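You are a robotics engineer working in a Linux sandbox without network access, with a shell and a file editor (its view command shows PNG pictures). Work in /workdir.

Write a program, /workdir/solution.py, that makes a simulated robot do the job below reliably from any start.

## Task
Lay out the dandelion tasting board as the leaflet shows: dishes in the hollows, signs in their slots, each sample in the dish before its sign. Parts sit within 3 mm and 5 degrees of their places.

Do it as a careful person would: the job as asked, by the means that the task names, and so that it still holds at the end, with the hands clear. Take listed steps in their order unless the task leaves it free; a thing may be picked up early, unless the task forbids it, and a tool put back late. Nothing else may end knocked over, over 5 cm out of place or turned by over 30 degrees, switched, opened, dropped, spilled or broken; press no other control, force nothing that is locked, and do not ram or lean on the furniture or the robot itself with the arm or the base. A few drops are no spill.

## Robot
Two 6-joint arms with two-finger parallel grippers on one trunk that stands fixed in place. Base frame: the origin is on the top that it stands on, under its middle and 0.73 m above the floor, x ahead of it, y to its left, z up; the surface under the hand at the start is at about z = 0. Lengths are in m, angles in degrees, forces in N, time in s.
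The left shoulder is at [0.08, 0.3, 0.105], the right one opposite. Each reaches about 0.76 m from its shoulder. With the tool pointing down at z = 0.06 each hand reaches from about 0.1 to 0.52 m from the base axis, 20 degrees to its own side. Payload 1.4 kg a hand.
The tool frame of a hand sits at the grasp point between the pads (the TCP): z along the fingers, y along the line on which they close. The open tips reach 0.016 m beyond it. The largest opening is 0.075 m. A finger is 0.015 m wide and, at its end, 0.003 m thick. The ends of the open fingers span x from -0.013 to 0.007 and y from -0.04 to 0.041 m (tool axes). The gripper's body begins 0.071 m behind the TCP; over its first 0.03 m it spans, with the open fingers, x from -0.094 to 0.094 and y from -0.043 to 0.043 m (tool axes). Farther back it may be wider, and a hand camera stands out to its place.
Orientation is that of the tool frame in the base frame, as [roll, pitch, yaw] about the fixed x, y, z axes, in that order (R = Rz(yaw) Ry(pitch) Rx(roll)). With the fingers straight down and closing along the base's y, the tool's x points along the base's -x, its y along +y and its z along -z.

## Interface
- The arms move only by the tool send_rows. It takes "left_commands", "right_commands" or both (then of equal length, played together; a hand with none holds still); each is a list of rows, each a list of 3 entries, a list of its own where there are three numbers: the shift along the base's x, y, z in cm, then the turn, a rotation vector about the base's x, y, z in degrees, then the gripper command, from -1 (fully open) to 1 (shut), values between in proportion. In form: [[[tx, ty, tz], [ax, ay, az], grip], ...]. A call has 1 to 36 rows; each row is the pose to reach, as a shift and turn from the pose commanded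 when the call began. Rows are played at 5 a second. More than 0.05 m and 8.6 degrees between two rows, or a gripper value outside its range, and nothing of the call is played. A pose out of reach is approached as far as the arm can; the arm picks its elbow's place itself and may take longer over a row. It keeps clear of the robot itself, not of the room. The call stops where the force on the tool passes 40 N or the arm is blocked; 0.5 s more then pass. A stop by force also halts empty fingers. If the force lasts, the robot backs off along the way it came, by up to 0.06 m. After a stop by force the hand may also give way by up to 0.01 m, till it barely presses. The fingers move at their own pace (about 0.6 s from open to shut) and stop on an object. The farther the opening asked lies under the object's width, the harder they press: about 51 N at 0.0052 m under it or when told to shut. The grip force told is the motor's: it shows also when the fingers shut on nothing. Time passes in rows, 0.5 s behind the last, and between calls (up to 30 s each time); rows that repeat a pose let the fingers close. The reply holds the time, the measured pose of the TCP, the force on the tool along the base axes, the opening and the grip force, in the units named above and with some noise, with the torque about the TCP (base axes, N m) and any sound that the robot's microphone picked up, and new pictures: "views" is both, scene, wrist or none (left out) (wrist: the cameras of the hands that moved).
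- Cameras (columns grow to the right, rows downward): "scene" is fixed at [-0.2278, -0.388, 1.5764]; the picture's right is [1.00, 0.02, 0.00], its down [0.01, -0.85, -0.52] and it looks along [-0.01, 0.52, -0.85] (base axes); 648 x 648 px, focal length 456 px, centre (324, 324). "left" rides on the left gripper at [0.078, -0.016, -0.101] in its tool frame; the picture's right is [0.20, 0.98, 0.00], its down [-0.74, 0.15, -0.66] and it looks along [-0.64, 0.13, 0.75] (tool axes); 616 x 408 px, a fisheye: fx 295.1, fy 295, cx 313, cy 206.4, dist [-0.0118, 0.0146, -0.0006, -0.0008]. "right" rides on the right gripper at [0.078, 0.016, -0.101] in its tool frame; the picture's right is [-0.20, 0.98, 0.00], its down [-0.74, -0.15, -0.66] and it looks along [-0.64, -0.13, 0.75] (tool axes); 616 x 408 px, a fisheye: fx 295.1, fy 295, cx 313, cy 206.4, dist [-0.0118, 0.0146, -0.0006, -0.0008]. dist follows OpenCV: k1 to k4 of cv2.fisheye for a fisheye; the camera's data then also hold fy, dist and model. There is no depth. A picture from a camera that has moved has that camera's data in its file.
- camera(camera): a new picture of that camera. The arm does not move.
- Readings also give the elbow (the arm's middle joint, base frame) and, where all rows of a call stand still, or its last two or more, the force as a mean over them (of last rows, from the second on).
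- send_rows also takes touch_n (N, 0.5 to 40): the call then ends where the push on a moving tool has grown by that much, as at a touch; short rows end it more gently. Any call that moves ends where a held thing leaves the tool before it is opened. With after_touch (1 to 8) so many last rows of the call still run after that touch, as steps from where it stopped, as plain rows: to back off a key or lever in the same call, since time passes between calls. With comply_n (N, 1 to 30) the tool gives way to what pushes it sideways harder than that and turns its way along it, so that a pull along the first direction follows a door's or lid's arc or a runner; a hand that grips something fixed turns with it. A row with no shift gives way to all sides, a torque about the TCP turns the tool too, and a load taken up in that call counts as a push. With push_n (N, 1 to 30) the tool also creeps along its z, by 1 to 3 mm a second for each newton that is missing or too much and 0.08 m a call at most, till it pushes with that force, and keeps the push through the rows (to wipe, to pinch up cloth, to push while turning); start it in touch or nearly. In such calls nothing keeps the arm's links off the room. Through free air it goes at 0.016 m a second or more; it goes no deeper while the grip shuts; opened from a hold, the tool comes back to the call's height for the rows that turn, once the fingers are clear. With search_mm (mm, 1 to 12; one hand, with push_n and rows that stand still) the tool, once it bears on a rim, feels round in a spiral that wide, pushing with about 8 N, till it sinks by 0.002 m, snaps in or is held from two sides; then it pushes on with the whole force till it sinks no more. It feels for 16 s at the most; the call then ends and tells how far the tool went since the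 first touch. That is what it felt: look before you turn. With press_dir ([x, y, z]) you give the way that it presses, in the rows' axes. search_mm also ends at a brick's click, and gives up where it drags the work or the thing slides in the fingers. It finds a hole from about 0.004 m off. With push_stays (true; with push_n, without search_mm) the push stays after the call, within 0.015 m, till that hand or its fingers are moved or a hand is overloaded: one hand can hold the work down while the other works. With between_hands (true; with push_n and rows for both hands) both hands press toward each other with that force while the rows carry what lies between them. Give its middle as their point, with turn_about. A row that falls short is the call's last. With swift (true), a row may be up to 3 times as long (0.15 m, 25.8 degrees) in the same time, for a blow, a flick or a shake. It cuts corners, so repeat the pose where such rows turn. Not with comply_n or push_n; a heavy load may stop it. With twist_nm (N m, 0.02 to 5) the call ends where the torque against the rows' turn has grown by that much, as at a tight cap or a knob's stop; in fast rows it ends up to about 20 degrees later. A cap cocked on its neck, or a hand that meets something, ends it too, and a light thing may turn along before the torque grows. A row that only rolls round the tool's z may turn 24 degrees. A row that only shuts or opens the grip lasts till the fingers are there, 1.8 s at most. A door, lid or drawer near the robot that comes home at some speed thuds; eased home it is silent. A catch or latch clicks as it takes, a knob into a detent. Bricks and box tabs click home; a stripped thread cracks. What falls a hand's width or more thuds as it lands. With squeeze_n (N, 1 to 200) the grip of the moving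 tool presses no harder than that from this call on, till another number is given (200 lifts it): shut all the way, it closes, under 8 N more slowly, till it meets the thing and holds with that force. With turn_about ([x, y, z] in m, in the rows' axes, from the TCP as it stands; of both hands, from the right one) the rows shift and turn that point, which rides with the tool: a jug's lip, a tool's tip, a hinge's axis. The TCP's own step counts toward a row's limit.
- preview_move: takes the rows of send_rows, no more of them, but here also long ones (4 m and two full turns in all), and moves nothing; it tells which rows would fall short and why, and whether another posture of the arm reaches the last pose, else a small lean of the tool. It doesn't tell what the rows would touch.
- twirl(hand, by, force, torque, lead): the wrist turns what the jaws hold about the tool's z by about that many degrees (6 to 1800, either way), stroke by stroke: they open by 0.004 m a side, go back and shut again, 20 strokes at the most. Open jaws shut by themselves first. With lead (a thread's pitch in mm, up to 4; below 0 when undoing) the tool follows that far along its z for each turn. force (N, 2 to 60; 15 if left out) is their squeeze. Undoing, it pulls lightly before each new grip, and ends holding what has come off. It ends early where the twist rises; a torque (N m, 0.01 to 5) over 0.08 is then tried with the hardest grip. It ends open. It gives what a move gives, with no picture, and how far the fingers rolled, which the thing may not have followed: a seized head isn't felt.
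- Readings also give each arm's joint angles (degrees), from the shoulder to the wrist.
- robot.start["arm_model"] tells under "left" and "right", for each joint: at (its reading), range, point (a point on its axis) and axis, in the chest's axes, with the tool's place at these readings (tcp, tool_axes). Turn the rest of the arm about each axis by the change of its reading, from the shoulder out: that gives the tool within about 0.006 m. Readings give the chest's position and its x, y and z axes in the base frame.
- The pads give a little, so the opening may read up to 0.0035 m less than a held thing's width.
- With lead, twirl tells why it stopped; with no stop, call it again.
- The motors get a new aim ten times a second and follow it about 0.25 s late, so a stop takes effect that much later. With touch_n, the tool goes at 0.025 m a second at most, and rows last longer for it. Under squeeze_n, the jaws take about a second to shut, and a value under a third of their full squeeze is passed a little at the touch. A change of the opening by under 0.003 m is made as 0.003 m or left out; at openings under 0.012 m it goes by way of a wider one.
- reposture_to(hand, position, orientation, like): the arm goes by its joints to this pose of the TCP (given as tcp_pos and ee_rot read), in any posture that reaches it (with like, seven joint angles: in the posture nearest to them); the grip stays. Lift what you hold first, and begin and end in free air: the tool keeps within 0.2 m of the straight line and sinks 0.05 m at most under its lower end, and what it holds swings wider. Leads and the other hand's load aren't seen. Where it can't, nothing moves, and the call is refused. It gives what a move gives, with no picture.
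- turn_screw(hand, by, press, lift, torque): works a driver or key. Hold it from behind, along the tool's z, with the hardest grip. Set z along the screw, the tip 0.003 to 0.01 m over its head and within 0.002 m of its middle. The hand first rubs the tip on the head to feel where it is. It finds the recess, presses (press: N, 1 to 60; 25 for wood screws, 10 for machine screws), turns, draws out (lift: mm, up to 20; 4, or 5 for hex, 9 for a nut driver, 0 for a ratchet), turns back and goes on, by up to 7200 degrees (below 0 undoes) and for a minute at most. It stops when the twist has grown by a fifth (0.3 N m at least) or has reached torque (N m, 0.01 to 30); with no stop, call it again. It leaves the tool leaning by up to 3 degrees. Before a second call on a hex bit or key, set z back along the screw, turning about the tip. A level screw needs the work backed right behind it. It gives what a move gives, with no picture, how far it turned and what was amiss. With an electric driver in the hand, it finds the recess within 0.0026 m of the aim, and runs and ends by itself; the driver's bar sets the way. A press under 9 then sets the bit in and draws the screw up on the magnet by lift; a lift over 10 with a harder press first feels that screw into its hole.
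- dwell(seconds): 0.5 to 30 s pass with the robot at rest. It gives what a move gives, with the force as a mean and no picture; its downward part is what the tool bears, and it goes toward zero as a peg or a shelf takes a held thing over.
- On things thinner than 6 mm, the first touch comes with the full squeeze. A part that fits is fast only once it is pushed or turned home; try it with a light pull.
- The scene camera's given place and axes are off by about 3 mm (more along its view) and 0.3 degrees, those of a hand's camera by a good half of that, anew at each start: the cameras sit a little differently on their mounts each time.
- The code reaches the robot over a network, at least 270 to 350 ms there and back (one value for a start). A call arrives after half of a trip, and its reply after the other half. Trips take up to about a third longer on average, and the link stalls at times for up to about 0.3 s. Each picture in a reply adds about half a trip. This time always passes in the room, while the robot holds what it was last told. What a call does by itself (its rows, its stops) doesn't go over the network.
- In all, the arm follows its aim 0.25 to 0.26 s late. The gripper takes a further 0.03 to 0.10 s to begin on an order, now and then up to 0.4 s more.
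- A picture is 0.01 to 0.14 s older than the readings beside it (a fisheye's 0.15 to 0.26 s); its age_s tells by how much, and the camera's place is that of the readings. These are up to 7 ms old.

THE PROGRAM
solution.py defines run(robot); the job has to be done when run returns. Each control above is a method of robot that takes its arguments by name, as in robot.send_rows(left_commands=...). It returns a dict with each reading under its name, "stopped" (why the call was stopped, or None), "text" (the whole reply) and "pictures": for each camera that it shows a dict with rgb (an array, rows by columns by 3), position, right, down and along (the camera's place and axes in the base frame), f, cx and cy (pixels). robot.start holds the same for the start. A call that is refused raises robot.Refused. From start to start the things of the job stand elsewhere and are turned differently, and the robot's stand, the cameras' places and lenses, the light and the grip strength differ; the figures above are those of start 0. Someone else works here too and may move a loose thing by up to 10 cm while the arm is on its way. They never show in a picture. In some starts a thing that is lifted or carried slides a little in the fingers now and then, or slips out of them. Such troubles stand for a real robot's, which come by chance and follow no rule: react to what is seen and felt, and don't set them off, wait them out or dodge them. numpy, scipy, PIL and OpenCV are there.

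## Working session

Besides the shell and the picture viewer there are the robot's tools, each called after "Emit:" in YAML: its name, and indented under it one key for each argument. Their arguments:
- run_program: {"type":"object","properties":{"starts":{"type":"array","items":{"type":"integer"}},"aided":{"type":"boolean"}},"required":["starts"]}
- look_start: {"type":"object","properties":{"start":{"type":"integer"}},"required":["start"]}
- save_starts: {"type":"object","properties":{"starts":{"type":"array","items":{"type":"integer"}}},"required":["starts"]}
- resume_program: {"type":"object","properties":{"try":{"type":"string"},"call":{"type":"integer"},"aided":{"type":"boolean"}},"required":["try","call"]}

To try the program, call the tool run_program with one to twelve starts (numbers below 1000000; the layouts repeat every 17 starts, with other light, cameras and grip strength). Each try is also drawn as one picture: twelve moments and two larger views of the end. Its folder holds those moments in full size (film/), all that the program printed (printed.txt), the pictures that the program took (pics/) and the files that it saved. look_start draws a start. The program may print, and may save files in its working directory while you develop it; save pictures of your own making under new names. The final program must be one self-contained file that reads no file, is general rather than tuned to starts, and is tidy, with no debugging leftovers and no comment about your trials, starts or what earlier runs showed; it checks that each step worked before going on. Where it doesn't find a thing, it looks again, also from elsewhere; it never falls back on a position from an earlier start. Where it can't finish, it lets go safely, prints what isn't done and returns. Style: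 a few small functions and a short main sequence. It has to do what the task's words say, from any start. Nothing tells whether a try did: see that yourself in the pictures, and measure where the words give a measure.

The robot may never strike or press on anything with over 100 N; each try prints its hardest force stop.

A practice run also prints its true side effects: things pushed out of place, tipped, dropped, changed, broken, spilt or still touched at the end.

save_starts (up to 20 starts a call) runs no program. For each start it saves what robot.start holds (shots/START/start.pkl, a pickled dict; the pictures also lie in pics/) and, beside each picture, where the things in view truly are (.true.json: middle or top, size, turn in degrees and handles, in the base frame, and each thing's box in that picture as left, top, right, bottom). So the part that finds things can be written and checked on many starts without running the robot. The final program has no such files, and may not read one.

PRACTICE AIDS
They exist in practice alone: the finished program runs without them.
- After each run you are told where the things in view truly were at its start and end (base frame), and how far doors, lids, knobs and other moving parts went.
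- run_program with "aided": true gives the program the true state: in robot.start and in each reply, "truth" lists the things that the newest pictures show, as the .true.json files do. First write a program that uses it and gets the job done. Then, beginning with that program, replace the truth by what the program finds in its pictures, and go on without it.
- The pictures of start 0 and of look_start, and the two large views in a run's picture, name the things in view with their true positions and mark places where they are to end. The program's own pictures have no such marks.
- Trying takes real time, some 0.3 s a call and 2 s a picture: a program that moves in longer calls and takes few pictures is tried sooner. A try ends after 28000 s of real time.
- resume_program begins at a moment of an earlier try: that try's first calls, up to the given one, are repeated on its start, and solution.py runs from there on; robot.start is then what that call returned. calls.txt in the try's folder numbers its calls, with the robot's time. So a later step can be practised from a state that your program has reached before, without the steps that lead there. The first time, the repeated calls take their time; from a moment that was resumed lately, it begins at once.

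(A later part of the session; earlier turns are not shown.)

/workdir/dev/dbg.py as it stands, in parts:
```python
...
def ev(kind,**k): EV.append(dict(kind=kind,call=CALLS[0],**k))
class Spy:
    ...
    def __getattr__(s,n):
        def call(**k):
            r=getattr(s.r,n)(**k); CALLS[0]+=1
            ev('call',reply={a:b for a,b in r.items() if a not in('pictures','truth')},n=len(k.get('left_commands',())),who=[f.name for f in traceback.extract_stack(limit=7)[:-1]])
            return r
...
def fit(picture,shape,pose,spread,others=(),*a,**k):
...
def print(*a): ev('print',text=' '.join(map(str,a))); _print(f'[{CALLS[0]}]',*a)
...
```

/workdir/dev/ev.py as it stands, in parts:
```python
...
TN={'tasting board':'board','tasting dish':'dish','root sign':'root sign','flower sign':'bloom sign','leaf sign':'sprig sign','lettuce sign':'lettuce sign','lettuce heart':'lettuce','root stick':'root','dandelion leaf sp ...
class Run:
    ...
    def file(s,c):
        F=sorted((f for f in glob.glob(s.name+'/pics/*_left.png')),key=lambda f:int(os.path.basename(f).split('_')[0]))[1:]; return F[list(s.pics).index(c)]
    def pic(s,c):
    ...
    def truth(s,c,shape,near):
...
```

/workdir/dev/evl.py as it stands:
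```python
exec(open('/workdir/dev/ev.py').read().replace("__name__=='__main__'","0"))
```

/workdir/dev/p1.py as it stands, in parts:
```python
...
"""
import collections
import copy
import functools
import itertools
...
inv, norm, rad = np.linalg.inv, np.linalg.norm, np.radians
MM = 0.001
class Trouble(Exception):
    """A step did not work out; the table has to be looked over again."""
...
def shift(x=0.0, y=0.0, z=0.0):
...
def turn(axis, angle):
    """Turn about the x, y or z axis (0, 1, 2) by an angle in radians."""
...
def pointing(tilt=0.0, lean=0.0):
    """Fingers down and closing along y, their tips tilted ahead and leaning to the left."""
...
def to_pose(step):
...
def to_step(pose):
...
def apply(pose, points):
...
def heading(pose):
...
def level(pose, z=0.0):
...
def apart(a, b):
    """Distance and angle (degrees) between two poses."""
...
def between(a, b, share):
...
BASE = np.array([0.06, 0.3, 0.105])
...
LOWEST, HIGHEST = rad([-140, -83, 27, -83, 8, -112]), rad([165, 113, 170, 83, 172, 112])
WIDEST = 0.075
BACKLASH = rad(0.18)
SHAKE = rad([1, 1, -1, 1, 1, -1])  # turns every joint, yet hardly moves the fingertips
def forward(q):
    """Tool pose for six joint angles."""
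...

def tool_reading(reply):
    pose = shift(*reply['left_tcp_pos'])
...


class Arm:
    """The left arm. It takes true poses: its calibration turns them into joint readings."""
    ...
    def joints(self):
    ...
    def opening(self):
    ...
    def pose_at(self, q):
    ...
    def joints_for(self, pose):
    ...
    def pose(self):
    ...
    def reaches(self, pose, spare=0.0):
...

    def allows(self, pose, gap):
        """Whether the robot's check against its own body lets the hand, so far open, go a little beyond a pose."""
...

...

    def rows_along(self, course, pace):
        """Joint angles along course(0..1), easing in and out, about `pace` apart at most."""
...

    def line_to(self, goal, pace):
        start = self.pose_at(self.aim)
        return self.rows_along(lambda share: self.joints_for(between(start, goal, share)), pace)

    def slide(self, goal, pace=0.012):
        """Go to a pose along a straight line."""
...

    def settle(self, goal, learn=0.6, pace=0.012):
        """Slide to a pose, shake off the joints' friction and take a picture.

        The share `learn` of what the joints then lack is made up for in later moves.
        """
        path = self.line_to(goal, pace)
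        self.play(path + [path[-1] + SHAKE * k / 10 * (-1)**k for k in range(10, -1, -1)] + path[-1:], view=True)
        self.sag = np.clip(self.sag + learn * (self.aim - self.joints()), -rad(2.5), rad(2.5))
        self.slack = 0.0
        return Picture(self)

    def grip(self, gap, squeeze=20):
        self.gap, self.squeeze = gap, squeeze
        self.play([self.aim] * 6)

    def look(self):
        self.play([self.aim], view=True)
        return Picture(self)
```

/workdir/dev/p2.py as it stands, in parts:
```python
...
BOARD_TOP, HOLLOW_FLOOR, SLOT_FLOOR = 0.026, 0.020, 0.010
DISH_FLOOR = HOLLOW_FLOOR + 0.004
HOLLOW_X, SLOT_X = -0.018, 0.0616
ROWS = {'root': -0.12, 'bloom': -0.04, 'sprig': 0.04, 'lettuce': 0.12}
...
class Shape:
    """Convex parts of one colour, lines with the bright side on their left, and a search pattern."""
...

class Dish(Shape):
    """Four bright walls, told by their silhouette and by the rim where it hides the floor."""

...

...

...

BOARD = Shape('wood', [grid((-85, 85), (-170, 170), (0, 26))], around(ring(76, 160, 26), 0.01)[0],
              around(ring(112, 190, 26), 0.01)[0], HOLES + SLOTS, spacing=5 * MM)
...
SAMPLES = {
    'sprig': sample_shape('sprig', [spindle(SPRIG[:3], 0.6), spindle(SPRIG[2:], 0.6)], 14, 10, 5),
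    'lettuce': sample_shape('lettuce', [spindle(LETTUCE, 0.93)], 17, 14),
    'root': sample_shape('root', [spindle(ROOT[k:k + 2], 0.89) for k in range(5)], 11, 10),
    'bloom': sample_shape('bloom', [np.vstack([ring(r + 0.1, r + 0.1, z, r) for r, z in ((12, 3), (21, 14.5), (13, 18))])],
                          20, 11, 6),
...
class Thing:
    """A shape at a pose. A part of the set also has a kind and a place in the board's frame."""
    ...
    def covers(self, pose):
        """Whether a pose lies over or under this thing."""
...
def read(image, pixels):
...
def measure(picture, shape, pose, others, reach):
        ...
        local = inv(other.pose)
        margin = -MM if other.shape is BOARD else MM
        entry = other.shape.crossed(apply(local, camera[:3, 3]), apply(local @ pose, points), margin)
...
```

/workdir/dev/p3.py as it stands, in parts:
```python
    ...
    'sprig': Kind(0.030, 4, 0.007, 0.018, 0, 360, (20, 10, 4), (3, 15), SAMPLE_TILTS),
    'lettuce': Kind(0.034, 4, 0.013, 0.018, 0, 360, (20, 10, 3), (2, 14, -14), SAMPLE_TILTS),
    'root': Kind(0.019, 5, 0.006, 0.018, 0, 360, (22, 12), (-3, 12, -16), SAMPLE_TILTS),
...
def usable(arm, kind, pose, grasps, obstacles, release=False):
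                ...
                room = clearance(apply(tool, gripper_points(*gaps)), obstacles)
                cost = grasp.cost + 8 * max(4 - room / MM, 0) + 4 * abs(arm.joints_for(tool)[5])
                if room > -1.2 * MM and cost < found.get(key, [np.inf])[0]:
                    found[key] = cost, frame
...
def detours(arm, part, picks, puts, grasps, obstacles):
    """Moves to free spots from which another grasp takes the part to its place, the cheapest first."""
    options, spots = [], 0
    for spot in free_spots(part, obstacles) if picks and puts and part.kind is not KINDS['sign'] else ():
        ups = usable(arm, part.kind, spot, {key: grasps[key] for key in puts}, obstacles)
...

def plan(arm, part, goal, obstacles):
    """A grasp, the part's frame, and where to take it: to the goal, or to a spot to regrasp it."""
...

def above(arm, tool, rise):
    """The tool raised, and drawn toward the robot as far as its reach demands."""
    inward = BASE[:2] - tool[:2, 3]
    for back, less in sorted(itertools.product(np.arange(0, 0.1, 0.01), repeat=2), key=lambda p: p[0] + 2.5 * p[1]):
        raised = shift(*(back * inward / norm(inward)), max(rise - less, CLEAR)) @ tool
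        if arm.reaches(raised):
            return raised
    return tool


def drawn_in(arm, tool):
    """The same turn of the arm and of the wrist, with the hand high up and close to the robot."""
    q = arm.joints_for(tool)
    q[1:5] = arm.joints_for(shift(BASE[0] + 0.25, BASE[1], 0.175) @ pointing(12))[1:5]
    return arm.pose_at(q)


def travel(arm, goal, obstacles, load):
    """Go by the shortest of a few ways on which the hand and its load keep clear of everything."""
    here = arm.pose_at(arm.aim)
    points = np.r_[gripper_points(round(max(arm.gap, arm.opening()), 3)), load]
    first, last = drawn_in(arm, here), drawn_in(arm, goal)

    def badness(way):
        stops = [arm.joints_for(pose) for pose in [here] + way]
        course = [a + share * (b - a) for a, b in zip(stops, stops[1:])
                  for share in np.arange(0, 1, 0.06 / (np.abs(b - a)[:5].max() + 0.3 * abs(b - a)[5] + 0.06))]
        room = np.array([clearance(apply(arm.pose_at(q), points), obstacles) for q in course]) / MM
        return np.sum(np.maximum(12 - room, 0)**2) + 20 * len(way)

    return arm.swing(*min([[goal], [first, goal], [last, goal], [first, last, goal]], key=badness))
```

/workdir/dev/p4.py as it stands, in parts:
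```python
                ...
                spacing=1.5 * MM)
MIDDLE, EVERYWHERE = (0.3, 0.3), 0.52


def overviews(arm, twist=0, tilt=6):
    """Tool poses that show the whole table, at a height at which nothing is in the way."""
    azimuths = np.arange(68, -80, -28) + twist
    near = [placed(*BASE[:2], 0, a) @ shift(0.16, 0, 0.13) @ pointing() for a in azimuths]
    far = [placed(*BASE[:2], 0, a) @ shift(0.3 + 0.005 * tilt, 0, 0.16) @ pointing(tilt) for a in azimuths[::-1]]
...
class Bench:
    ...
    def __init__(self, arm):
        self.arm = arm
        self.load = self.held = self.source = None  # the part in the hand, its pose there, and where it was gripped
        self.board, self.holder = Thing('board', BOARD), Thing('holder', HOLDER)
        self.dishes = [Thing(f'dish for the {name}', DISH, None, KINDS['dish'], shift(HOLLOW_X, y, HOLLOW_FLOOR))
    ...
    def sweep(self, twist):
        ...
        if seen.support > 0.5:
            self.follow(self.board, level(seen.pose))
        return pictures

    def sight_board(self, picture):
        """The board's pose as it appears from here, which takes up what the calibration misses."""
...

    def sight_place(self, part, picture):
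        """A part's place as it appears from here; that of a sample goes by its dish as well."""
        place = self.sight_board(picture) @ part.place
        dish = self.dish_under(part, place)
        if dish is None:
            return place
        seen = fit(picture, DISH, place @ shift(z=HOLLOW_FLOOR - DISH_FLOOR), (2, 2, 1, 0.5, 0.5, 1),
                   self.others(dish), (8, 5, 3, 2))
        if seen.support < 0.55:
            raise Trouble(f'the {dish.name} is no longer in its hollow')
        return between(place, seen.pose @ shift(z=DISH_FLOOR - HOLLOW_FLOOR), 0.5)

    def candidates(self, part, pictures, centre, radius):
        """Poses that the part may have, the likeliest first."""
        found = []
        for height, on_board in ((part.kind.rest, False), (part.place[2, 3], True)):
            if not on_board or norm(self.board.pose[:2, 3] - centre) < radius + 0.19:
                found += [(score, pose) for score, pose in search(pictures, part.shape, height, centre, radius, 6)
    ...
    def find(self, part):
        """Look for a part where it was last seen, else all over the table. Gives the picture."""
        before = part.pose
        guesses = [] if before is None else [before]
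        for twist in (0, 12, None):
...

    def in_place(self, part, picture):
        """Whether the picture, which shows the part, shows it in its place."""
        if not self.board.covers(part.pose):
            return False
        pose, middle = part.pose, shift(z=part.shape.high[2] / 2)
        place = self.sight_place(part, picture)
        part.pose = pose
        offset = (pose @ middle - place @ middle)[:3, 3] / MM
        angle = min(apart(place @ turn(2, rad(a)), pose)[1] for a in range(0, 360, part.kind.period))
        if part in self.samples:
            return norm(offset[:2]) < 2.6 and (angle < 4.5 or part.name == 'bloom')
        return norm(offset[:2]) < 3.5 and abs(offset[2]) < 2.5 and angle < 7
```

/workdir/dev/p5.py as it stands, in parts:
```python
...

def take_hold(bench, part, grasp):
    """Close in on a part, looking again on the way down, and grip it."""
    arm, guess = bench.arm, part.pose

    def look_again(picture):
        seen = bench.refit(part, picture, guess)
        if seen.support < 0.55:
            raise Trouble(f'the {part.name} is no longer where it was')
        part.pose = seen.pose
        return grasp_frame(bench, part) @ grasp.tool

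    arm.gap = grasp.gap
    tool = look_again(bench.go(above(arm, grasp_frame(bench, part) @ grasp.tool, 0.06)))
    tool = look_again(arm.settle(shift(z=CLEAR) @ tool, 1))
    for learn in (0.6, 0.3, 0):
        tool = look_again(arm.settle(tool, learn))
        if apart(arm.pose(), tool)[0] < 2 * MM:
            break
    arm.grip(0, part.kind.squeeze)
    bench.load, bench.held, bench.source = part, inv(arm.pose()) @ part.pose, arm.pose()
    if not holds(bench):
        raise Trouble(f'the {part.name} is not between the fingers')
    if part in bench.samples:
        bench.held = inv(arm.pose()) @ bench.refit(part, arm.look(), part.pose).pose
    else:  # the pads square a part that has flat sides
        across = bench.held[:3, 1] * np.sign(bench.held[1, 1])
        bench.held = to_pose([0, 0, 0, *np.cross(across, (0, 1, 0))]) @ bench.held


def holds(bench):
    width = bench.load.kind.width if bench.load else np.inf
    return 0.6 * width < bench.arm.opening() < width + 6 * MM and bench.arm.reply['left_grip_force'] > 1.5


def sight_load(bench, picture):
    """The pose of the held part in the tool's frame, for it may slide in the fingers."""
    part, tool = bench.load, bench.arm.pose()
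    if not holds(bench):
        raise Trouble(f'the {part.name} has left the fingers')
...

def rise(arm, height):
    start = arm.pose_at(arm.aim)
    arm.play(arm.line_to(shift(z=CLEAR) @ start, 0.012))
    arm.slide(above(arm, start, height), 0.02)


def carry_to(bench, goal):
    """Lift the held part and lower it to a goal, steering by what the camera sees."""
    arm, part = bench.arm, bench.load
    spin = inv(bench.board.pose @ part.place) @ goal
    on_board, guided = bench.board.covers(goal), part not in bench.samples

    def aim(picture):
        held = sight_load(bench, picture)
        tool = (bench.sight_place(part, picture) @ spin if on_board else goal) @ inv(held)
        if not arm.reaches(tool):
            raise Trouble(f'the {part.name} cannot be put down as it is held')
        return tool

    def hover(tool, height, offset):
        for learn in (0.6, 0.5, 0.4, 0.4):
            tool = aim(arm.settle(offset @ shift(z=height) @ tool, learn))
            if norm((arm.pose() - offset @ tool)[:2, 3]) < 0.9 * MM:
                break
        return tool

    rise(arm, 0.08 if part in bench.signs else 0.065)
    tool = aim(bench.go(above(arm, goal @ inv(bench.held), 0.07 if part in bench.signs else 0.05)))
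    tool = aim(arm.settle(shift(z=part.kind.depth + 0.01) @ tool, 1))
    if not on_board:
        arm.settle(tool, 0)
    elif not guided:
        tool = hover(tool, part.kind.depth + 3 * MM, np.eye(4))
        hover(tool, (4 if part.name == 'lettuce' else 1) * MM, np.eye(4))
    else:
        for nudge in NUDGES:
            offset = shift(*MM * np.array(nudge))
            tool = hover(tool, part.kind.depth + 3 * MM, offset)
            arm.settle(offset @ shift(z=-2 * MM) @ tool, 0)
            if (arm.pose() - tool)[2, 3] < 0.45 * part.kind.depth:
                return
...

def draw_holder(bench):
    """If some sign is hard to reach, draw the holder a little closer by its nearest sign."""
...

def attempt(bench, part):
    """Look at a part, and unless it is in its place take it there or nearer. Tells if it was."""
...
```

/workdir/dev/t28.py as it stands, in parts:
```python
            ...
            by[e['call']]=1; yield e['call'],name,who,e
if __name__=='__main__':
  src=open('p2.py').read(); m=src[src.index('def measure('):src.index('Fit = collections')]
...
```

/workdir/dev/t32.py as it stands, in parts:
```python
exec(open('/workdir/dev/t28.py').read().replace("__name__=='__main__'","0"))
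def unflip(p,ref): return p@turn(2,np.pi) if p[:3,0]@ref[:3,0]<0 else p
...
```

View /workdir/dev/m.png

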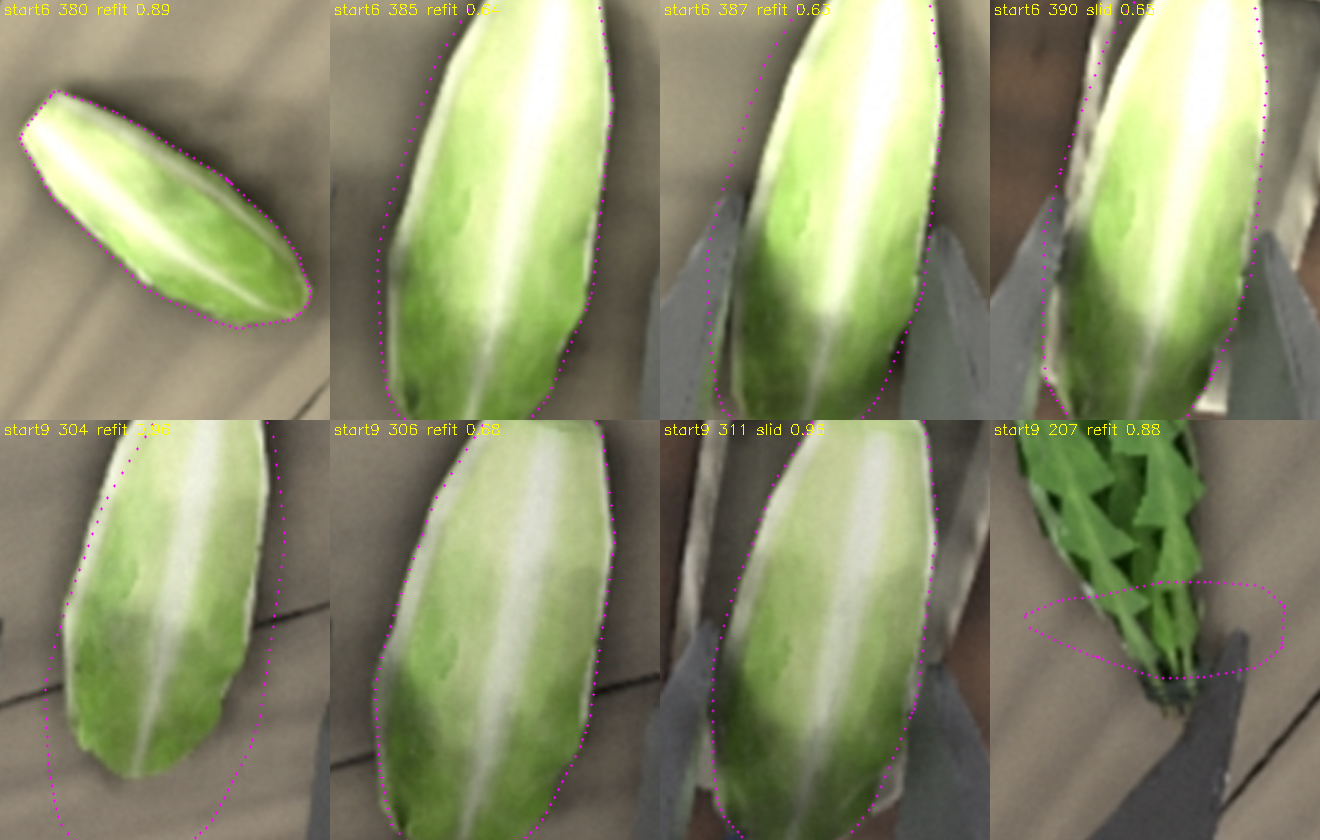

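```bash
cd /workdir/dev; cat > t37.py <<'EOF'
exec(open('/workdir/dev/evl.py').read())
for n in sorted(glob.glob('/workdir/runs/017*')):
    R=Run(os.path.basename(n)); S={}
    for c,e in R.pics.items():
        for t in e['truth'] or ():
            k=TN.get(t['name'])
            if k in SAMPLES and k not in S: S[k]=t
    print(n[-2:],{k:(np.array(t['size'])*1000).round().astype(int).tolist() for k,t in sorted(S.items())})
print(S['lettuce'])
EOF
python3 t37.py; python3 t27.py 017 lettuce sprig; ls /workdir/runs/017_start9/pics | head -5; head -5 /workdir/runs/017_start9/calls.txt
```

```text
10 {'bloom': [40, 40, 19], 'lettuce': [84, 36, 28], 'root': [86, 23, 20], 'sprig': [89, 32, 20]}
11 {'bloom': [40, 40, 19], 'lettuce': [84, 36, 28], 'root': [86, 23, 20], 'sprig': [89, 32, 20]}
13 {'bloom': [40, 40, 19], 'lettuce': [84, 36, 28], 'root': [86, 23, 20], 'sprig': [89, 32, 20]}
14 {'bloom': [40, 40, 19], 'lettuce': [84, 36, 28], 'root': [86, 23, 20], 'sprig': [89, 32, 20]}
16 {'bloom': [40, 40, 19], 'lettuce': [84, 36, 28], 'root': [86, 23, 20], 'sprig': [89, 32, 20]}
t2 {'bloom': [40, 40, 19], 'lettuce': [84, 36, 28], 'root': [86, 23, 20], 'sprig': [89, 32, 20]}
t4 {'bloom': [40, 40, 19], 'lettuce': [84, 36, 28], 'root': [86, 23, 20], 'sprig': [89, 32, 20]}
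t5 {'bloom': [40, 40, 19], 'lettuce': [84, 36, 28], 'root': [86, 23, 20], 'sprig': [89, 32, 20]}
t6 {'bloom': [40, 40, 19], 'lettuce': [84, 36, 28], 'root': [86, 23, 20], 'sprig': [89, 32, 20]}
t7 {'bloom': [40, 40, 19], 'lettuce': [84, 36, 28], 'root': [86, 23, 20], 'sprig': [89, 32, 20]}
t8 {'bloom': [40, 40, 19], 'lettuce': [84, 36, 28], 'root': [86, 23, 20], 'sprig': [89, 32, 20]}
t9 {'bloom': [40, 40, 19], 'lettuce': [84, 36, 28], 'root': [86, 23, 20], 'sprig': [89, 32, 20]}
{'name': 'lettuce heart', 'centre': [0.195, 0.146, 0.014], 'size': [0.084, 0.036, 0.028], 'yaw': -31.0, 'tilt': 0, 'foot_top_z': [0.0, 0.028]}
lettuce
   10 248 w34.3 g4   at   0.6   0.1 y0 t0 z24 dish  0.6  0.1
   11 230 w33.8 g5   at   1.8   0.5 y-1 t0 z24 dish  0.8  0.5
   2 390 w33.6 g8   at  -0.1  -0.3 y-2 t0 z24 dish -0.1 -0.3
   2 409 w33.0 g6   at   0.9  -0.3 y0 t0 z24 dish -0.1 -0.3
   2 428 w33.3 g6   at  -3.1  -0.3 y1 t0 z24 dish -0.1 -0.3
   2 451 w33.0 g6   at   7.9   0.8 y-2 t0 z24 dish  0.9 -0.3
   4 365 w34.3 g4   at   0.6   0.1 y1 t0 z24 dish -1.5  0.9
   4 382 w37.1 g7 384r:17.7 385r:0.0 REC at  -5.2  -3.3 y2 t0 z24 dish -1.4 -0.1
   4 396 w33.5 g7   at   0.7  -0.9 y1 t0 z24 dish -1.4 -0.1
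   5 241 w35.4 g13 242-:34.0  at   0.9  -1.5 y0 t0 z24 dish -0.2  0.4
   6 345 w33.2 g5 352h:28.8 REC 
   6 367 w31.3 g12 368-:30.1 REC 
   6 386 w32.2 g2 387-:29.5 REC 
   6 412 w31.6 g14 413-:30.1  at   0.4   0.9 y0 t0 z24 dish -0.5 -0.2
   7 295 w33.8 g6   at   0.1   0.3 y0 t0 z24 dish  1.1  1.3
   7 315 w32.9 g6   at  -6.0  -2.6 y0 t0 z24 dish  1.1  1.3
   7 338 w30.9 g4 339-:24.4 340r:5.8 REC at  -4.9   0.4 y0 t0 z24 dish  1.1  1.3
   7 356 w33.8 g4   at   4.1   1.3 y0 t0 z24 dish  1.1  1.3
   9 305 w34.1 g11 306-:33.0 REC 
   9 326 w33.3 g6  REC 
   9 346 w33.3 g6   at   1.6   0.1 y0 t0 z24 dish  0.6  0.1
sprig
   10 216 w31.0 g2  REC 
   10 226 w30.0 g5   at  -1.0   1.8 y-1 t0 z24 dish  0.1  0.9
   11 190 w28.4 g7   
   11 206 w30.1 g6   at  -1.5   1.3 y-1 t0 z24 dish  0.5  1.4
   16 348 w29.9 g7   at  -2.1   0.0 y0 t0 z24 dish -1.1  0.1
   16 367 w20.0 g3 369r:4.5 370r:0.0 REC at  -2.4   5.0 y2 t0 z24 dish -0.1 -0.9
   16 383 w27.0 g3 385r:13.5 386r:0.0 REC at  -2.4   5.0 y2 t0 z24 dish -1.0 -1.9
   16 399 w48.1 g6  REC at  -3.4   4.9 y2 t0 z24 dish -1.0 -1.9
   16 411 w33.1 g5  REC at  -3.3   3.9 y3 t7 z24 dish -2.0 -3.0
   16 432 w27.9 g6 434r:16.7 REC at  -3.3   3.9 y6 t0 z24 dish -1.1 -0.9
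   2 367 w30.3 g5   at  -0.7  -1.3 y-2 t0 z24 dish -0.7 -0.3
   4 343 w30.3 g6   at  -1.9   0.7 y0 t0 z24 dish  0.1  0.9
   5 203 w25.5 g2 204-:23.5  
   5 220 w29.9 g8   at  -2.4   0.3 y0 t0 z24 dish  0.6  0.4
   6 323 w31.3 g2 324-:29.5  at  -1.6   0.4 y0 t0 z24 dish -0.7  1.5
   7 259 w30.3 g5   at  -1.3  -0.7 y-1 t0 z24 dish -0.3  0.3
   7 284 w44.7 g3  REC at  -1.3   0.3 y-1 t0 z24 dish -0.3  0.3
   9 198 w28.6 g3 203c:17.9 REC 
   9 213 w29.1 g5  REC 
   9 240 w29.6 g7  REC 
   9 261 w29.4 g5   at  27.3  -1.3 y-177 t167 z21 dish  0.2 -1.1
   9 281 w27.0 g3 283r:0.0 REC at  19.3  -0.8 y-174 t169 z21 dish  0.2 -1.1
   9 295 w47.6 g6  REC at  19.3  -0.8 y-174 t169 z21 dish -0.8 -1.2
000_left.json
000_left.png
000_right.json
000_right.png
000_scene.json
1 6.2 s send_rows
2 9.6 s send_rows
3 13.1 s send_rows
4 16.5 s send_rows
5 20.0 s send_rows
```

```bash
cd /workdir/dev; cat > t38.py <<'EOF'
exec(open('/workdir/dev/evl.py').read())
out={}
for n in sorted(glob.glob(f'/workdir/runs/{sys.argv[1]}*')):
    R=Run(os.path.basename(n)); name=None; prev=None
    for e in R.ev:
        if e['kind']=='lay': name=e['name']
        if e['kind']=='reach':
            if e['who']=='carry_to' and prev=='hover' and name not in SAMPLES:
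                sh='dish' if 'dish' in name else name; t=R.truth(e['call'],sh,e['goal'])
                if t: out.setdefault(('dish' if sh=='dish' else 'sign','in' if t['foot_top_z'][1]*1000<(44 if sh=='dish' else 77) else 'OUT'),[]).append((round(e['miss'][2]*1000-2,1),round(t['foot_top_z'][1]*1000),t['tilt']))
            prev=e['who']
for k,v in out.items():
    print(k,len(v),'sorted miss',sorted(x[0] for x in v) if k[1]=='in' else sorted(v))
EOF
python3 t38.py 017
```

```text
('dish', 'OUT') 121 sorted miss [(np.float64(0.9), 44, 1), (np.float64(1.0), 44, 1), (np.float64(1.0), 44, 1), (np.float64(1.1), 44, 1), (np.float64(1.1), 44, 1), (np.float64(1.1), 44, 1), (np.float64(1.2), 44, 1), (np.float64(1.3), 44, 1), (np.float64(1.3), 47, 3), (np.float64(1.4), 44, 1), (np.float64(1.5), 44, 1), (np.float64(1.5), 44, 1), (np.float64(1.5), 44, 1), (np.float64(1.5), 44, 1), (np.float64(1.5), 44, 1), (np.float64(1.5), 44, 1), (np.float64(1.5), 44, 1), (np.float64(1.5), 44, 1), (np.float64(1.5), 44, 1), (np.float64(1.5), 44, 1), (np.float64(1.6), 44, 1), (np.float64(1.6), 44, 1), (np.float64(1.6), 44, 1), (np.float64(1.6), 44, 1), (np.float64(1.7), 44, 1), (np.float64(1.7), 44, 1), (np.float64(1.7), 45, 1), (np.float64(1.8), 44, 1), (np.float64(1.8), 44, 1), (np.float64(1.8), 45, 1), (np.float64(1.9), 44, 1), (np.float64(1.9), 44, 1), (np.float64(1.9), 44, 1), (np.float64(1.9), 44, 1), (np.float64(1.9), 44, 1), (np.float64(2.0), 44, 1), (np.float64(2.0), 44, 1), (np.float64(2.0), 44, 1), (np.float64(2.1), 44, 1), (np.float64(2.1), 45, 2), (np.float64(2.1), 45, 2), (np.float64(2.2), 44, 1), (np.float64(2.3), 45, 1), (np.float64(2.4), 44, 1), (np.float64(2.4), 45, 1), (np.float64(2.5), 44, 2), (np.float64(2.5), 46, 2), (np.float64(2.6), 44, 1), (np.float64(2.7), 46, 2), (np.float64(2.9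), 44, 1), (np.float64(2.9), 45, 2), (np.float64(3.4), 44, 1), (np.float64(3.5), 44, 1), (np.float64(3.6), 44, 1), (np.float64(3.6), 44, 1), (np.float64(3.7), 44, 1), (np.float64(3.7), 44, 1), (np.float64(3.7), 45, 1), (np.float64(3.9), 44, 1), (np.float64(4.1), 48, 2), (np.float64(4.1), 48, 3), (np.float64(4.1), 48, 3), (np.float64(4.2), 49, 3), (np.float64(4.5), 48, 1), (np.float64(4.6), 48, 2), (np.float64(4.6), 48, 2), (np.float64(4.6), 48, 2), (np.float64(4.6), 48, 2), (np.float64(4.7), 48, 3), (np.float64(4.7), 49, 3), (np.float64(4.8), 48, 2), (np.float64(4.8), 48, 2), (np.float64(4.8), 48, 2), (np.float64(4.8), 48, 2), (np.float64(4.8), 48, 2), (np.float64(4.8), 48, 2), (np.float64(4.9), 48, 2), (np.float64(4.9), 48, 2), (np.float64(4.9), 48, 2), (np.float64(4.9), 48, 2), (np.float64(5.0), 48, 1), (np.float64(5.0), 48, 1), (np.float64(5.0), 48, 2), (np.float64(5.0), 48, 2), (np.float64(5.1), 48, 1), (np.float64(5.1), 48, 2), (np.float64(5.1), 48, 3), (np.float64(5.2), 48, 1), (np.float64(5.3), 48, 2), (np.float64(5.4), 48, 3), (np.float64(5.4), 49, 2), (np.float64(5.5), 48, 1), (np.float64(5.5), 48, 2), (np.float64(5.5), 48, 3), (np.float64(5.8), 48, 2), (np.float64(5.8), 48, 3), (np.float64(5.9), 48, 2), (np.float64(5.9), 48, 2), (np.float64(5.9), 48, 3), (np.float64(5.9), 48, 3), (np.float64(6.0), 48, 3), (np.float64(6.1), 48, 3), (np.float64(6.1), 48, 3), (np.float64(6.2), 48, 2), (np.float64(6.2), 48, 2), (np.float64(6.2), 48, 2), (np.float64(6.2), 48, 2), (np.float64(6.2), 48, 3), (np.float64(6.2), 48, 3), (np.float64(6.4), 48, 2), (np.float64(6.4), 48, 3), (np.float64(6.5), 48, 2), (np.float64(6.5), 48, 2), (np.float64(6.6), 48, 2), (np.float64(6.6), 48, 2), (np.float64(6.7), 48, 2), (np.float64(6.7), 49, 1), (np.float64(7.6), 48, 0), (np.float64(7.6), 48,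 1), (np.float64(7.7), 48, 1), (np.float64(8.1), 49, 1)]
('dish', 'in') 45 sorted miss [np.float64(0.1), np.float64(0.1), np.float64(0.2), np.float64(0.2), np.float64(0.4), np.float64(0.4), np.float64(0.5), np.float64(0.6), np.float64(0.6), np.float64(0.6), np.float64(0.6), np.float64(0.7), np.float64(0.7), np.float64(0.8), np.float64(0.8), np.float64(0.8), np.float64(0.8), np.float64(0.9), np.float64(1.0), np.float64(1.0), np.float64(1.0), np.float64(1.0), np.float64(1.1), np.float64(1.1), np.float64(1.3), np.float64(1.3), np.float64(1.3), np.float64(1.3), np.float64(1.5), np.float64(1.5), np.float64(1.6), np.float64(2.0), np.float64(2.0), np.float64(2.1), np.float64(2.2), np.float64(2.4), np.float64(2.6), np.float64(2.9), np.float64(3.0), np.float64(3.0), np.float64(3.1), np.float64(3.2), np.float64(3.3), np.float64(3.3), np.float64(3.8)]
('sign', 'in') 45 sorted miss [np.float64(-1.4), np.float64(-1.4), np.float64(-1.2), np.float64(-1.0), np.float64(-0.9), np.float64(-0.9), np.float64(-0.8), np.float64(-0.7), np.float64(-0.7), np.float64(-0.7), np.float64(-0.6), np.float64(-0.5), np.float64(-0.4), np.float64(-0.4), np.float64(-0.3), np.float64(-0.3), np.float64(-0.3), np.float64(-0.3), np.float64(-0.3), np.float64(-0.2), np.float64(-0.2), np.float64(-0.2), np.float64(-0.2), np.float64(-0.2), np.float64(-0.1), np.float64(-0.1), np.float64(-0.1), np.float64(-0.1), np.float64(-0.1), np.float64(-0.1), np.float64(-0.1), np.float64(-0.1), np.float64(-0.1), np.float64(0.0), np.float64(0.0), np.float64(0.1), np.float64(0.1), np.float64(0.1), np.float64(0.2), np.float64(0.4), np.float64(0.4), np.float64(0.5), np.float64(0.6), np.float64(0.6), np.float64(1.4)]
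```

```bash
cd /workdir/dev; mkdir -p old17 && cp p?.py dbg.py old17/ && python3 - <<'EOF'
import re
def sub(f,a,b,n=1):
    s=open(f).read(); assert s.count(a)>=1,(f,a); open(f,'w').write(s.replace(a,b) if n==0 else s.replace(a,b,n))
def cut(f,a,b,new):
    s=open(f).read(); i=s.index(a); j=s.index(b,i) if b else len(s); open(f,'w').write(s[:i]+new+s[j:])

# ---- p1
sub('p1.py','''def tool_reading(reply):''','''def row_count(a, b):
    """How many rows it takes from one set of joint angles to another."""
    distance, angle = apart(forward(a), forward(b))
    return int(max(distance / 0.04, angle / 7)) + 1


def tool_reading(reply):''')
cut('p1.py','    def allows(self, pose, gap):','    def rows_along','''    def allows(self, poses, gap):
        """Whether the robot's check against its own body lets the hand, so far open, go through these poses."""
        if gap != self.gap:
            self.grip(gap)
        path = [self.joints_for(pose) for pose in poses]
        rows = self.rows(list(np.linspace(self.aim, path[0], 7)[1:]) + path[1:])
        return 'fall short' not in self.robot.preview_move(left_commands=rows)['text']

    def play(self, path, view=False):
        """Move through a list of joint angles."""
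        stops = [self.sent] + [np.clip(q + self.sag, LOWEST - rad(1), HIGHEST + rad(1)) for q in path]
        orders = np.vstack([np.linspace(a, b, row_count(a, b) + 1)[1:] for a, b in zip(stops, stops[1:])])
        swung = [step for step in np.diff(stops, axis=0)[:, 0] if abs(step) > 2 * BACKLASH]
        self.slack = -BACKLASH * np.sign(swung[-1]) if swung else self.slack
        while len(orders):
            chunk, orders = orders[:36], orders[36:]
            shown = 'wrist' if view and not len(orders) else 'none'
            self.reply = self.robot.send_rows(left_commands=self.rows(chunk), views=shown, squeeze_n=self.squeeze)
            self.sent = chunk[-1]
            if self.reply['stopped']:
                self.aim = self.sent = self.joints()
                raise Trouble(self.reply['stopped'])
            if 'out of reach' in self.reply['text']:
                self.aim, self.sent = self.joints(), self.joints() + self.sag
                raise Trouble('the arm is in its own way')
        self.aim = path[-1]

''')
sub('p1.py','''    def line_to(self, goal, pace):
''','''    def line_to(self, goal, pace):
        if not self.reaches(goal, -1):
            raise Trouble('the arm does not reach that far')
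''')
cut('p1.py','    def settle(self','    def grip(','''    def settle(self, goal, learn=0.6, pace=0.012):
        """Slide to a pose, shake off the joints' friction and take a picture.

        The share `learn` of what the joints then lack is made up for in later moves. A share
        under 1 is for moves that may end on something, and is kept from making the arm press.
        """
        path = self.line_to(goal, pace)
        self.play(path + [path[-1] + SHAKE * k / 10 * (-1)**k for k in range(10, -1, -1)] + path[-1:], view=True)
        most = rad(2.5 if learn == 1 else 0.25)
        self.sag = np.clip(self.sag + np.clip(learn * (self.aim - self.joints()), -most, most), -rad(2.5), rad(2.5))
        self.slack = 0.0
        return Picture(self)

    def held_up(self):
        """How far the hand has stayed above its aim."""
        return (self.pose() - self.pose_at(self.aim))[2, 3]

''')

# ---- p2
sub('p2.py','''class Dish(Shape):''','''class Board(Shape):
    """Told by its hollows, its slots and the edges of its top; its sides mirror the table."""

    def outline(self, eye):
        marks = super().outline(eye)
        return marks[marks[:, 2] > BOARD_TOP - MM]


class Dish(Shape):''')
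sub('p2.py',"BOARD = Shape('wood'","BOARD = Board('wood'")
sub('p2.py',"margin = -MM if other.shape is BOARD else MM","margin = (-1 if other.shape is BOARD else 2.5 if shape is BOARD else 1) * MM")

# ---- p3
sub('p3.py',"'lettuce': Kind(0.034, 4, 0.013,","'lettuce': Kind(0.034, 4, 0.010,")
sub('p3.py','''                cost = grasp.cost + 8 * max(4 - room / MM, 0) + 4 * abs(arm.joints_for(tool)[5])
''','''                elbow, roll = np.degrees(arm.joints_for(tool)[[2, 5]])
                cost = grasp.cost + 8 * max(4 - room / MM, 0) + 2 * max(45 - elbow, 0) + abs(roll) / 15
''')
cut('p3.py','def plan(arm','def drawn_in','''def above(arm, tool, rise):
    """The tool raised, and drawn toward the robot as far as its reach demands."""
    for back, less in sorted(itertools.product(np.arange(0, 0.1, 0.01), repeat=2), key=lambda p: p[0] + 2.5 * p[1]):
        raised = shift(z=max(rise - less, CLEAR)) @ inward(tool, back)
        if arm.reaches(raised):
            return raised
    return tool


def inward(tool, distance):
    way = BASE[:2] - tool[:2, 3]
    return shift(*(distance * way / norm(way))) @ tool


def descent(arm, tool):
    """The way down to a tool pose, with a little to spare toward the robot."""
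    tool = inward(tool, 3 * MM)
    return [above(arm, tool, 0.06)] + [shift(z=z) @ tool for z in np.linspace(CLEAR, -2 * MM, 8)]


def plan(arm, part, goal, obstacles):
    """A grasp, the part's frame, and where to take it: to the goal, or to a spot to regrasp it."""
    grasps = dict(enumerate(grasps_of(part.kind)))
    picks = usable(arm, part.kind, part.pose, grasps, obstacles)
    puts = usable(arm, part.kind, goal, {key: g for key, g in grasps.items() if g.square}, obstacles, release=True)
    for _, key, target in itertools.chain(pairs(picks, puts), detours(arm, part, picks, puts, grasps, obstacles)):
        grasp = grasps[key]
        if key in picks and not arm.allows(descent(arm, picks[key][1] @ grasp.tool), grasp.gap):
            del picks[key]
        if key in picks and arm.allows(descent(arm, target @ grasp.tool), grasp.gap):
            return grasp, picks[key][1], target
    raise Trouble(f'no grasp takes the {part.name} to its place')


''')
sub('p3.py','''    options, spots = [], 0
''','''    options, spots, picks = [], 0, dict(picks)
''')
EOF
grep -n "def detours" -A14 p3.py | head -20
```

```text
95:def detours(arm, part, picks, puts, grasps, obstacles):
96-    """Moves to free spots from which another grasp takes the part to its place, the cheapest first."""
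97-    options, spots, picks = [], 0, dict(picks)
98-    for spot in free_spots(part, obstacles) if picks and puts and part.kind is not KINDS['sign'] else ():
99-        ups = usable(arm, part.kind, spot, {key: grasps[key] for key in puts}, obstacles)
100-        downs = ups and usable(arm, part.kind, spot, {key: grasps[key] for key in picks}, obstacles, release=True)
101-        if downs:
102-            options += [(cost + pairs(ups, puts)[0][0], key, frame) for cost, key, frame in pairs(picks, downs)]
103-            spots += 1
104-        if spots == 25:
105-            break
106-    yield from sorted(options, key=lambda option: option[0])
107-
108-
109-def above(arm, tool, rise):
```

```bash
cd /workdir/dev; cat > ed.py <<'EOF'
def sub(f,a,b,n=1):
    s=open(f).read(); assert s.count(a)>=1,(f,a); open(f,'w').write(s.replace(a,b) if n==0 else s.replace(a,b,n))
def cut(f,a,b,new):
    s=open(f).read(); i=s.index(a); j=s.index(b,i) if b else len(s); open(f,'w').write(s[:i]+new+s[j:])
EOF
python3 - <<'EOF'
from ed import *
sub('p3.py',"    options, spots, picks = [], 0, dict(picks)\n","    options, spots = [], 0\n")
sub('p4.py','''MIDDLE, EVERYWHERE = (0.3, 0.3), 0.52
''','''MIDDLE, EVERYWHERE = (0.3, 0.3), 0.52
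PLAY = np.array([1.0, 1.3]) * MM  # of a dish in its hollow

# How far from its middle (mm along and across the dish) a sample's outline puts it: held, and lying.
SEEMS_HELD = {'sprig': (2.1, 0.4), 'lettuce': (-1.2, 0.3), 'root': (2.5, 0.5), 'bloom': (1.0, -0.4)}
SEEMS_LYING = {'sprig': (1.3, -0.1), 'lettuce': (-1.9, -0.5), 'root': (0.2, 0.4), 'bloom': (-1.4, -0.6)}
''')
sub('p4.py','''        self.load = self.held = self.source = None  # the part in the hand, its pose there, and where it was gripped
''','''        self.load = self.held = self.source = None  # the part in the hand, its pose there, and where it was taken
        self.board_lost = False
''')
sub('p4.py','''            self.follow(self.board, level(seen.pose))
        return pictures
''','''            self.follow(self.board, level(seen.pose))
            self.board_lost = False
        return pictures
''')
cut('p4.py','    def sight_board','    def candidates','''    def sight_place(self, part, picture):
        """A part's place as it appears from here, which takes up what the calibration misses.

        That of a sample is told by its dish, and lies halfway between the middles of dish and hollow.
        """
        dish = self.dish_under(part, self.board.pose @ part.place)
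        mark = dish or self.board
        seen = fit(picture, mark.shape, mark.pose, (4, 4, 1, 0.3, 0.3, 1), self.others(mark), (8, 5, 3, 2))
        if seen.support < 0.55:
            self.board_lost = True
            raise Trouble(f'the {mark.name} is no longer where it was')
        board = seen.pose @ inv(mark.pose) @ self.board.pose
        self.follow(self.board, level(board))
        place = board @ part.place
        return between(place, seen.pose @ shift(z=DISH_FLOOR - HOLLOW_FLOOR), 0.5) if dish else place

''')
sub('p4.py','''        before = part.pose
        guesses''','''        if self.board_lost:
            self.sweep(0)
        before = part.pose
        guesses''')
cut('p4.py','    def in_place',None,'''    def in_place(self, part, picture):
        """Whether the picture, which shows the part, shows it in its place."""
        if not self.board.covers(part.pose):
            return False
        pose = part.pose
        place = self.sight_place(part, picture)
        part.pose = pose
        local = min((inv(place) @ pose @ turn(2, rad(angle)) for angle in range(0, 360, part.kind.period)),
                    key=lambda local: abs(heading(local)))
        if part in self.samples:
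            off = norm(local[:2, 3] / MM - SEEMS_LYING[part.name])
            return off < 2.8 and (abs(heading(local)) < 4.5 or part.name == 'bloom')
        corners = part.shape.corners
        moved = (apply(local, corners) - corners) / MM
        if norm(moved.mean(0)[:2]) > 4 or abs(heading(local)) > 5 or moved[:, 2].max() > 3.5:
            return False
        seat = np.clip(local[:2, 3], -PLAY, PLAY) if part in self.dishes else (0, 0)
        part.pose = self.board.pose @ part.place @ shift(*seat)
        return True
''')

cut('p5.py','def take_hold','def sight_load','''def take_hold(bench, part, grasp):
    """Close in on a part, looking again on the way down, and grip it."""
    arm, guess = bench.arm, part.pose

    def look_again(picture):
        seen = bench.refit(part, picture, guess)
        if seen.support < 0.55 or apart(seen.pose, guess)[0] > 0.012:
            raise Trouble(f'the {part.name} is no longer where it was')
        part.pose = seen.pose
        return grasp_frame(bench, part) @ grasp.tool

    arm.gap = grasp.gap
    tool = look_again(bench.go(above(arm, grasp_frame(bench, part) @ grasp.tool, 0.06)))
    tool = look_again(arm.settle(shift(z=CLEAR) @ tool, 1))
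    for learn in (0.6, 0.3, 0):
        tool = look_again(arm.settle(tool, learn))
        if arm.held_up() > 5 * MM:
            raise Trouble(f'the fingers do not get down beside the {part.name}')
        if apart(arm.pose(), tool)[0] < 2 * MM:
            break
    arm.grip(0, part.kind.squeeze)
    picture = arm.look()
    if part in bench.samples:
        part.pose = bench.refit(part, picture, part.pose).pose
    bench.load, bench.held, bench.source = part, inv(arm.pose()) @ part.pose, part.pose
    if not holds(bench):
        raise Trouble(f'the {part.name} is not between the fingers')
    if part not in bench.samples:  # the pads square a part that has flat sides
        across = bench.held[:3, 1] * np.sign(bench.held[1, 1])
        bench.held = to_pose([0, 0, 0, *np.cross(across, (0, 1, 0))]) @ bench.held


def holds(bench):
    width = bench.load.kind.width if bench.load else np.inf
    return bench.arm.gap == 0 and 0.6 * width < bench.arm.opening() < width + 6 * MM


''')
cut('p5.py','def rise','def draw_holder','''def rise(arm, height):
    """Go straight up out of whatever the hand is in, then on to a height above where it was."""
    start = arm.pose_at(arm.aim)
    if arm.reaches(shift(z=CLEAR) @ start):
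        arm.slide(shift(z=CLEAR) @ start)
    arm.slide(above(arm, start, height), 0.02)


def carry_to(bench, goal):
    """Lift the held part and lower it to a goal, steering by what the camera sees."""
    arm, part = bench.arm, bench.load
    spin = inv(bench.board.pose @ part.place) @ goal
    home = norm(spin[:3, 3]) < 0.1 * MM
    spin = shift(*MM * np.array(SEEMS_HELD.get(part.name, (0, 0)))) @ spin

    def aim(picture):
        held = sight_load(bench, picture)
        return (bench.sight_place(part, picture) @ spin if home else goal) @ inv(held)

    def hover(tool, height, offset):
        for learn in (0.6, 0.5, 0.4, 0.4):
            tool = aim(arm.settle(offset @ shift(z=height) @ tool, learn))
            if arm.held_up() > 5 * MM:
                raise Trouble(f'something is in the way of the {part.name}')
            if norm((arm.pose() - offset @ tool)[:2, 3]) < 0.9 * MM:
                break
        return tool

    def sinks(nudge, tool):
        offset = shift(*MM * np.array(nudge))
        tool = hover(tool, part.kind.depth + 3 * MM, offset)
        arm.settle(offset @ shift(z=-3 * MM) @ tool, 0)
        return (arm.pose() - tool)[2, 3] < 0.55 * part.kind.depth

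    rise(arm, 0.08 if part in bench.signs else 0.065)
    tool = aim(bench.go(above(arm, goal @ inv(bench.held), 0.07 if part in bench.signs else 0.05)))
    tool = aim(arm.settle(shift(z=part.kind.depth + 0.01) @ tool, 1))
    if home and part in bench.samples:
        tool = hover(tool, part.kind.depth + 3 * MM, np.eye(4))
        hover(tool, (5 if part.name == 'lettuce' else 1) * MM, np.eye(4))
    elif not home and not bench.in_holder(part, goal):
        arm.settle(tool, 0)
    elif not any(sinks(nudge, tool) for nudge in NUDGES):
        raise Trouble(f'the {part.name} does not go in')
    part.pose = bench.board.pose @ part.place if home else goal


def let_go(bench):
    """Open the fingers a little and rise; where a dish's walls stop them, try again higher up."""
    arm, part = bench.arm, bench.load
    tight = part and bench.dish_under(part, part.pose)
    for _ in range(4 if part else 0):
        gap = min(arm.opening() + (3 if tight else 6) * MM, WIDEST)
        arm.grip(gap)
        if not tight or arm.opening() > gap - 0.6 * MM:
            break
        arm.grip(0, part.kind.squeeze)
        arm.settle(shift(z=2.5 * MM) @ arm.pose_at(arm.aim), 0)
    bench.load = None
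    rise(arm, 0.065)


''')
cut('p5.py','def attempt',None,'''def move(bench, part):
    """Take a part to its place, or to a spot from which the next grasp can."""
    pose, place = part.pose, bench.board.pose @ part.place
    if part in bench.samples and not bench.dish_under(part, place):
        raise Trouble(f'there is no dish for the {part.name}')
    upright = Thing(part.name, part.shape, grasp_frame(bench, part), part.kind)
    grasp, frame, goal = plan(bench.arm, upright, place, bench.obstacles(part))
    part.pose = pose @ inv(upright.pose) @ frame
    take_hold(bench, part, grasp)
    carry_to(bench, goal)
    let_go(bench)


def put_back(bench, by_sight):
    """Take the load back to where it came from."""
    arm, tool = bench.arm, bench.source @ inv(bench.held)
    if by_sight:
        return carry_to(bench, bench.source)
    rise(arm, 0.065)
    bench.go(above(arm, tool, 0.06))
    arm.settle(shift(z=CLEAR) @ tool, 1)
    arm.settle(shift(z=2 * MM) @ tool, 0)
    bench.load.pose = bench.source


def recover(bench, trouble):
    """Put back what the hand still holds, and bring the hand up."""
    print('Trying again:', trouble)
    part = bench.load
    for by_sight in (True, False):
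        with contextlib.suppress(Trouble):
            if holds(bench):
                put_back(bench, by_sight)
            break
    if part and not holds(bench):
        below = bench.arm.pose() @ bench.held
        part.pose = level(below, part.place[2, 3] if bench.board.covers(below) else part.kind.rest)
    with contextlib.suppress(Trouble):
        let_go(bench)


def lay(bench, part, moves):
    """Move a part, at most so many times, until a look shows it in its place. Tells if it does."""
    for left in range(moves, -1, -1):
        try:
            if bench.in_place(part, bench.find(part)):
                return True
            if left:
                move(bench, part)
        except Trouble as trouble:
            recover(bench, trouble)
    return False


def run(robot):
    bench = Bench(Arm(robot))
    bench.survey()
    for part in bench.dishes + bench.signs + bench.samples:
        if part is bench.signs[0]:
            try:
                draw_holder(bench)
            except Trouble as trouble:
                recover(bench, trouble)
        lay(bench, part, 7)
    for part in bench.dishes + bench.signs + bench.samples:
        if not lay(bench, part, 2):
            print('not done:', part.name)
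    bench.go(shift(BASE[0] + 0.2, BASE[1], 0.2) @ pointing(20))
''')
sub('p1.py',"import collections\n","import collections\nimport contextlib\n")
sub('dbg.py',"ev('call',reply=","ev('call',pic='left' in (r.get('pictures') or {}),reply=")
sub('ev.py',"return F[list(s.pics).index(c)]","L=[e['call'] for e in s.ev if e['kind']=='call' and e.get('pic')] or list(s.pics); return F[L.index(c)]")
EOF
python3 - <<'EOF'
exec(open('/workdir/dev/evl.py').read())
R=Run('017_start8'); a=R.a
for z,t,r in ((0.2,20,0.2),(0.22,25,0.2),(0.2,10,0.2)):
    P=shift(BASE[0]+r,BASE[1],z)@pointing(t); print(a.reaches(P,2),np.degrees(a.joints_for(P)))
EOF
```

```text
True [ -3.22 -22.02 104.77  75.74  86.66   1.54]
True [ -3.5  -24.72 102.33  75.88  86.29   1.38]
False [ -2.77 -13.15  98.12  83.5   87.27   1.84]
```

```bash
cd /workdir/dev; cat > t39.py <<'EOF'
exec(open('/workdir/dev/t28.py').read().replace("__name__=='__main__'","0"))
def unflip(p,ref): return p@turn(2,np.pi) if p[:3,0]@ref[:3,0]<0 else p
res={}
for n in sorted(glob.glob(f'/workdir/runs/{sys.argv[1]}*')):
    R=Run(os.path.basename(n)); memo={}; last={}
    if len(glob.glob(n+'/pics/*_left.png'))!=len(R.pics)+2: print('skip',n); continue
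    for c,name,who,e in items(R):
        S=scene(R,c,level(e['pose']),memo)
        if not S or 'find' not in who or last.get(name): continue
        key='dish '+name.split()[-1] if 'dish' in name or name in SAMPLES else name
        if key not in S: continue
        last[name]=1
        B0=level(e['pose']); p=R.pic(c); board=Thing('board',BOARD,B0)
        for k in [key]+([name+' sign'] if name in SAMPLES else []):
            T=S[k]; row=name.split()[-1] if 'dish' in name else name.split()[0]
            place=shift(HOLLOW_X,ROWS[row],HOLLOW_FLOOR) if 'dish' in k else shift(SLOT_X,ROWS[row],SLOT_FLOOR)
            if apart(unflip(T.pose,B0),B0@place)[0]>0.003: continue
            b=fit(p,BOARD,B0,(4,4,1,.3,.3,1),list(S.values()),(8,5,3,2))
            f=fit(p,T.shape,B0@place,(8,8,2,1.5,1.5,10),[o for o in S.values() if o is not T]+[board])
            local=inv(b.pose@place)@f.pose; mv=(apply(local,T.shape.corners)-T.shape.corners)*1000
            res.setdefault((k[:4] if 'dish' in k else 'sign',name in SAMPLES),[]).append([*mv.mean(0),mv[:,2].max(),heading(local),*np.degrees(to_step(local)[3:5]),f.support,b.support,b.count])
for k,v in res.items():
    v=np.array(v); print(k,len(v)); print('  mean',v.mean(0)); print('  min ',v.min(0)); print('  max ',v.max(0))
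EOF
time python3 t39.py 017
```

```text
skip /workdir/runs/017_start10
skip /workdir/runs/017_start11
skip /workdir/runs/017_start13
skip /workdir/runs/017_start14
skip /workdir/runs/017_start16
skip /workdir/runs/017_start2
skip /workdir/runs/017_start4
skip /workdir/runs/017_start5
skip /workdir/runs/017_start6
skip /workdir/runs/017_start7
skip /workdir/runs/017_start8
('dish', False) 4
  mean [  0.3    0.67   0.12   0.91  -0.15  -0.39   0.69   1.     0.98 285.  ]
  min  [ -0.47   0.35  -0.5    0.18  -0.22  -0.69   0.3    0.98   0.97 197.  ]
  max  [  0.86   1.     0.84   2.08   0.01  -0.02   1.27   1.     0.99 384.  ]
('sign', False) 4
  mean [  1.01  -0.04  -1.38  -0.97  -0.8   -0.84   1.26   0.97   1.   103.  ]
  min  [ 0.47 -0.26 -2.36 -1.88 -1.86 -1.38  0.81  0.93  0.98 64.  ]
  max  [  1.6    0.18  -0.55  -0.28   0.46  -0.21   1.63   0.99   1.   133.  ]
('dish', True) 4
  mean [-8.2   2.14  2.85  4.38  1.17  0.33  0.76  0.36  0.14 18.5 ]
  min  [-14.39  -2.12   0.93   1.69 -10.73  -0.37  -0.8    0.16   0.07   9.  ]
  max  [-1.15  6.58  7.95 12.33  6.85  1.01  4.46  0.6   0.24 28.  ]
('sign', True) 4
  mean [-2.63  0.7  -0.1  -0.06 -0.73 -0.02 -0.02  0.06  0.14 18.5 ]
  min  [-4.11 -5.91 -0.29 -0.28 -3.87 -0.18 -0.12  0.    0.07  9.  ]
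  max  [-1.73 12.02  0.1   0.14  1.19  0.13  0.03  0.11  0.24 28.  ]
real	0m2.445s
user	0m2.521s
sys	0m0.115s
```

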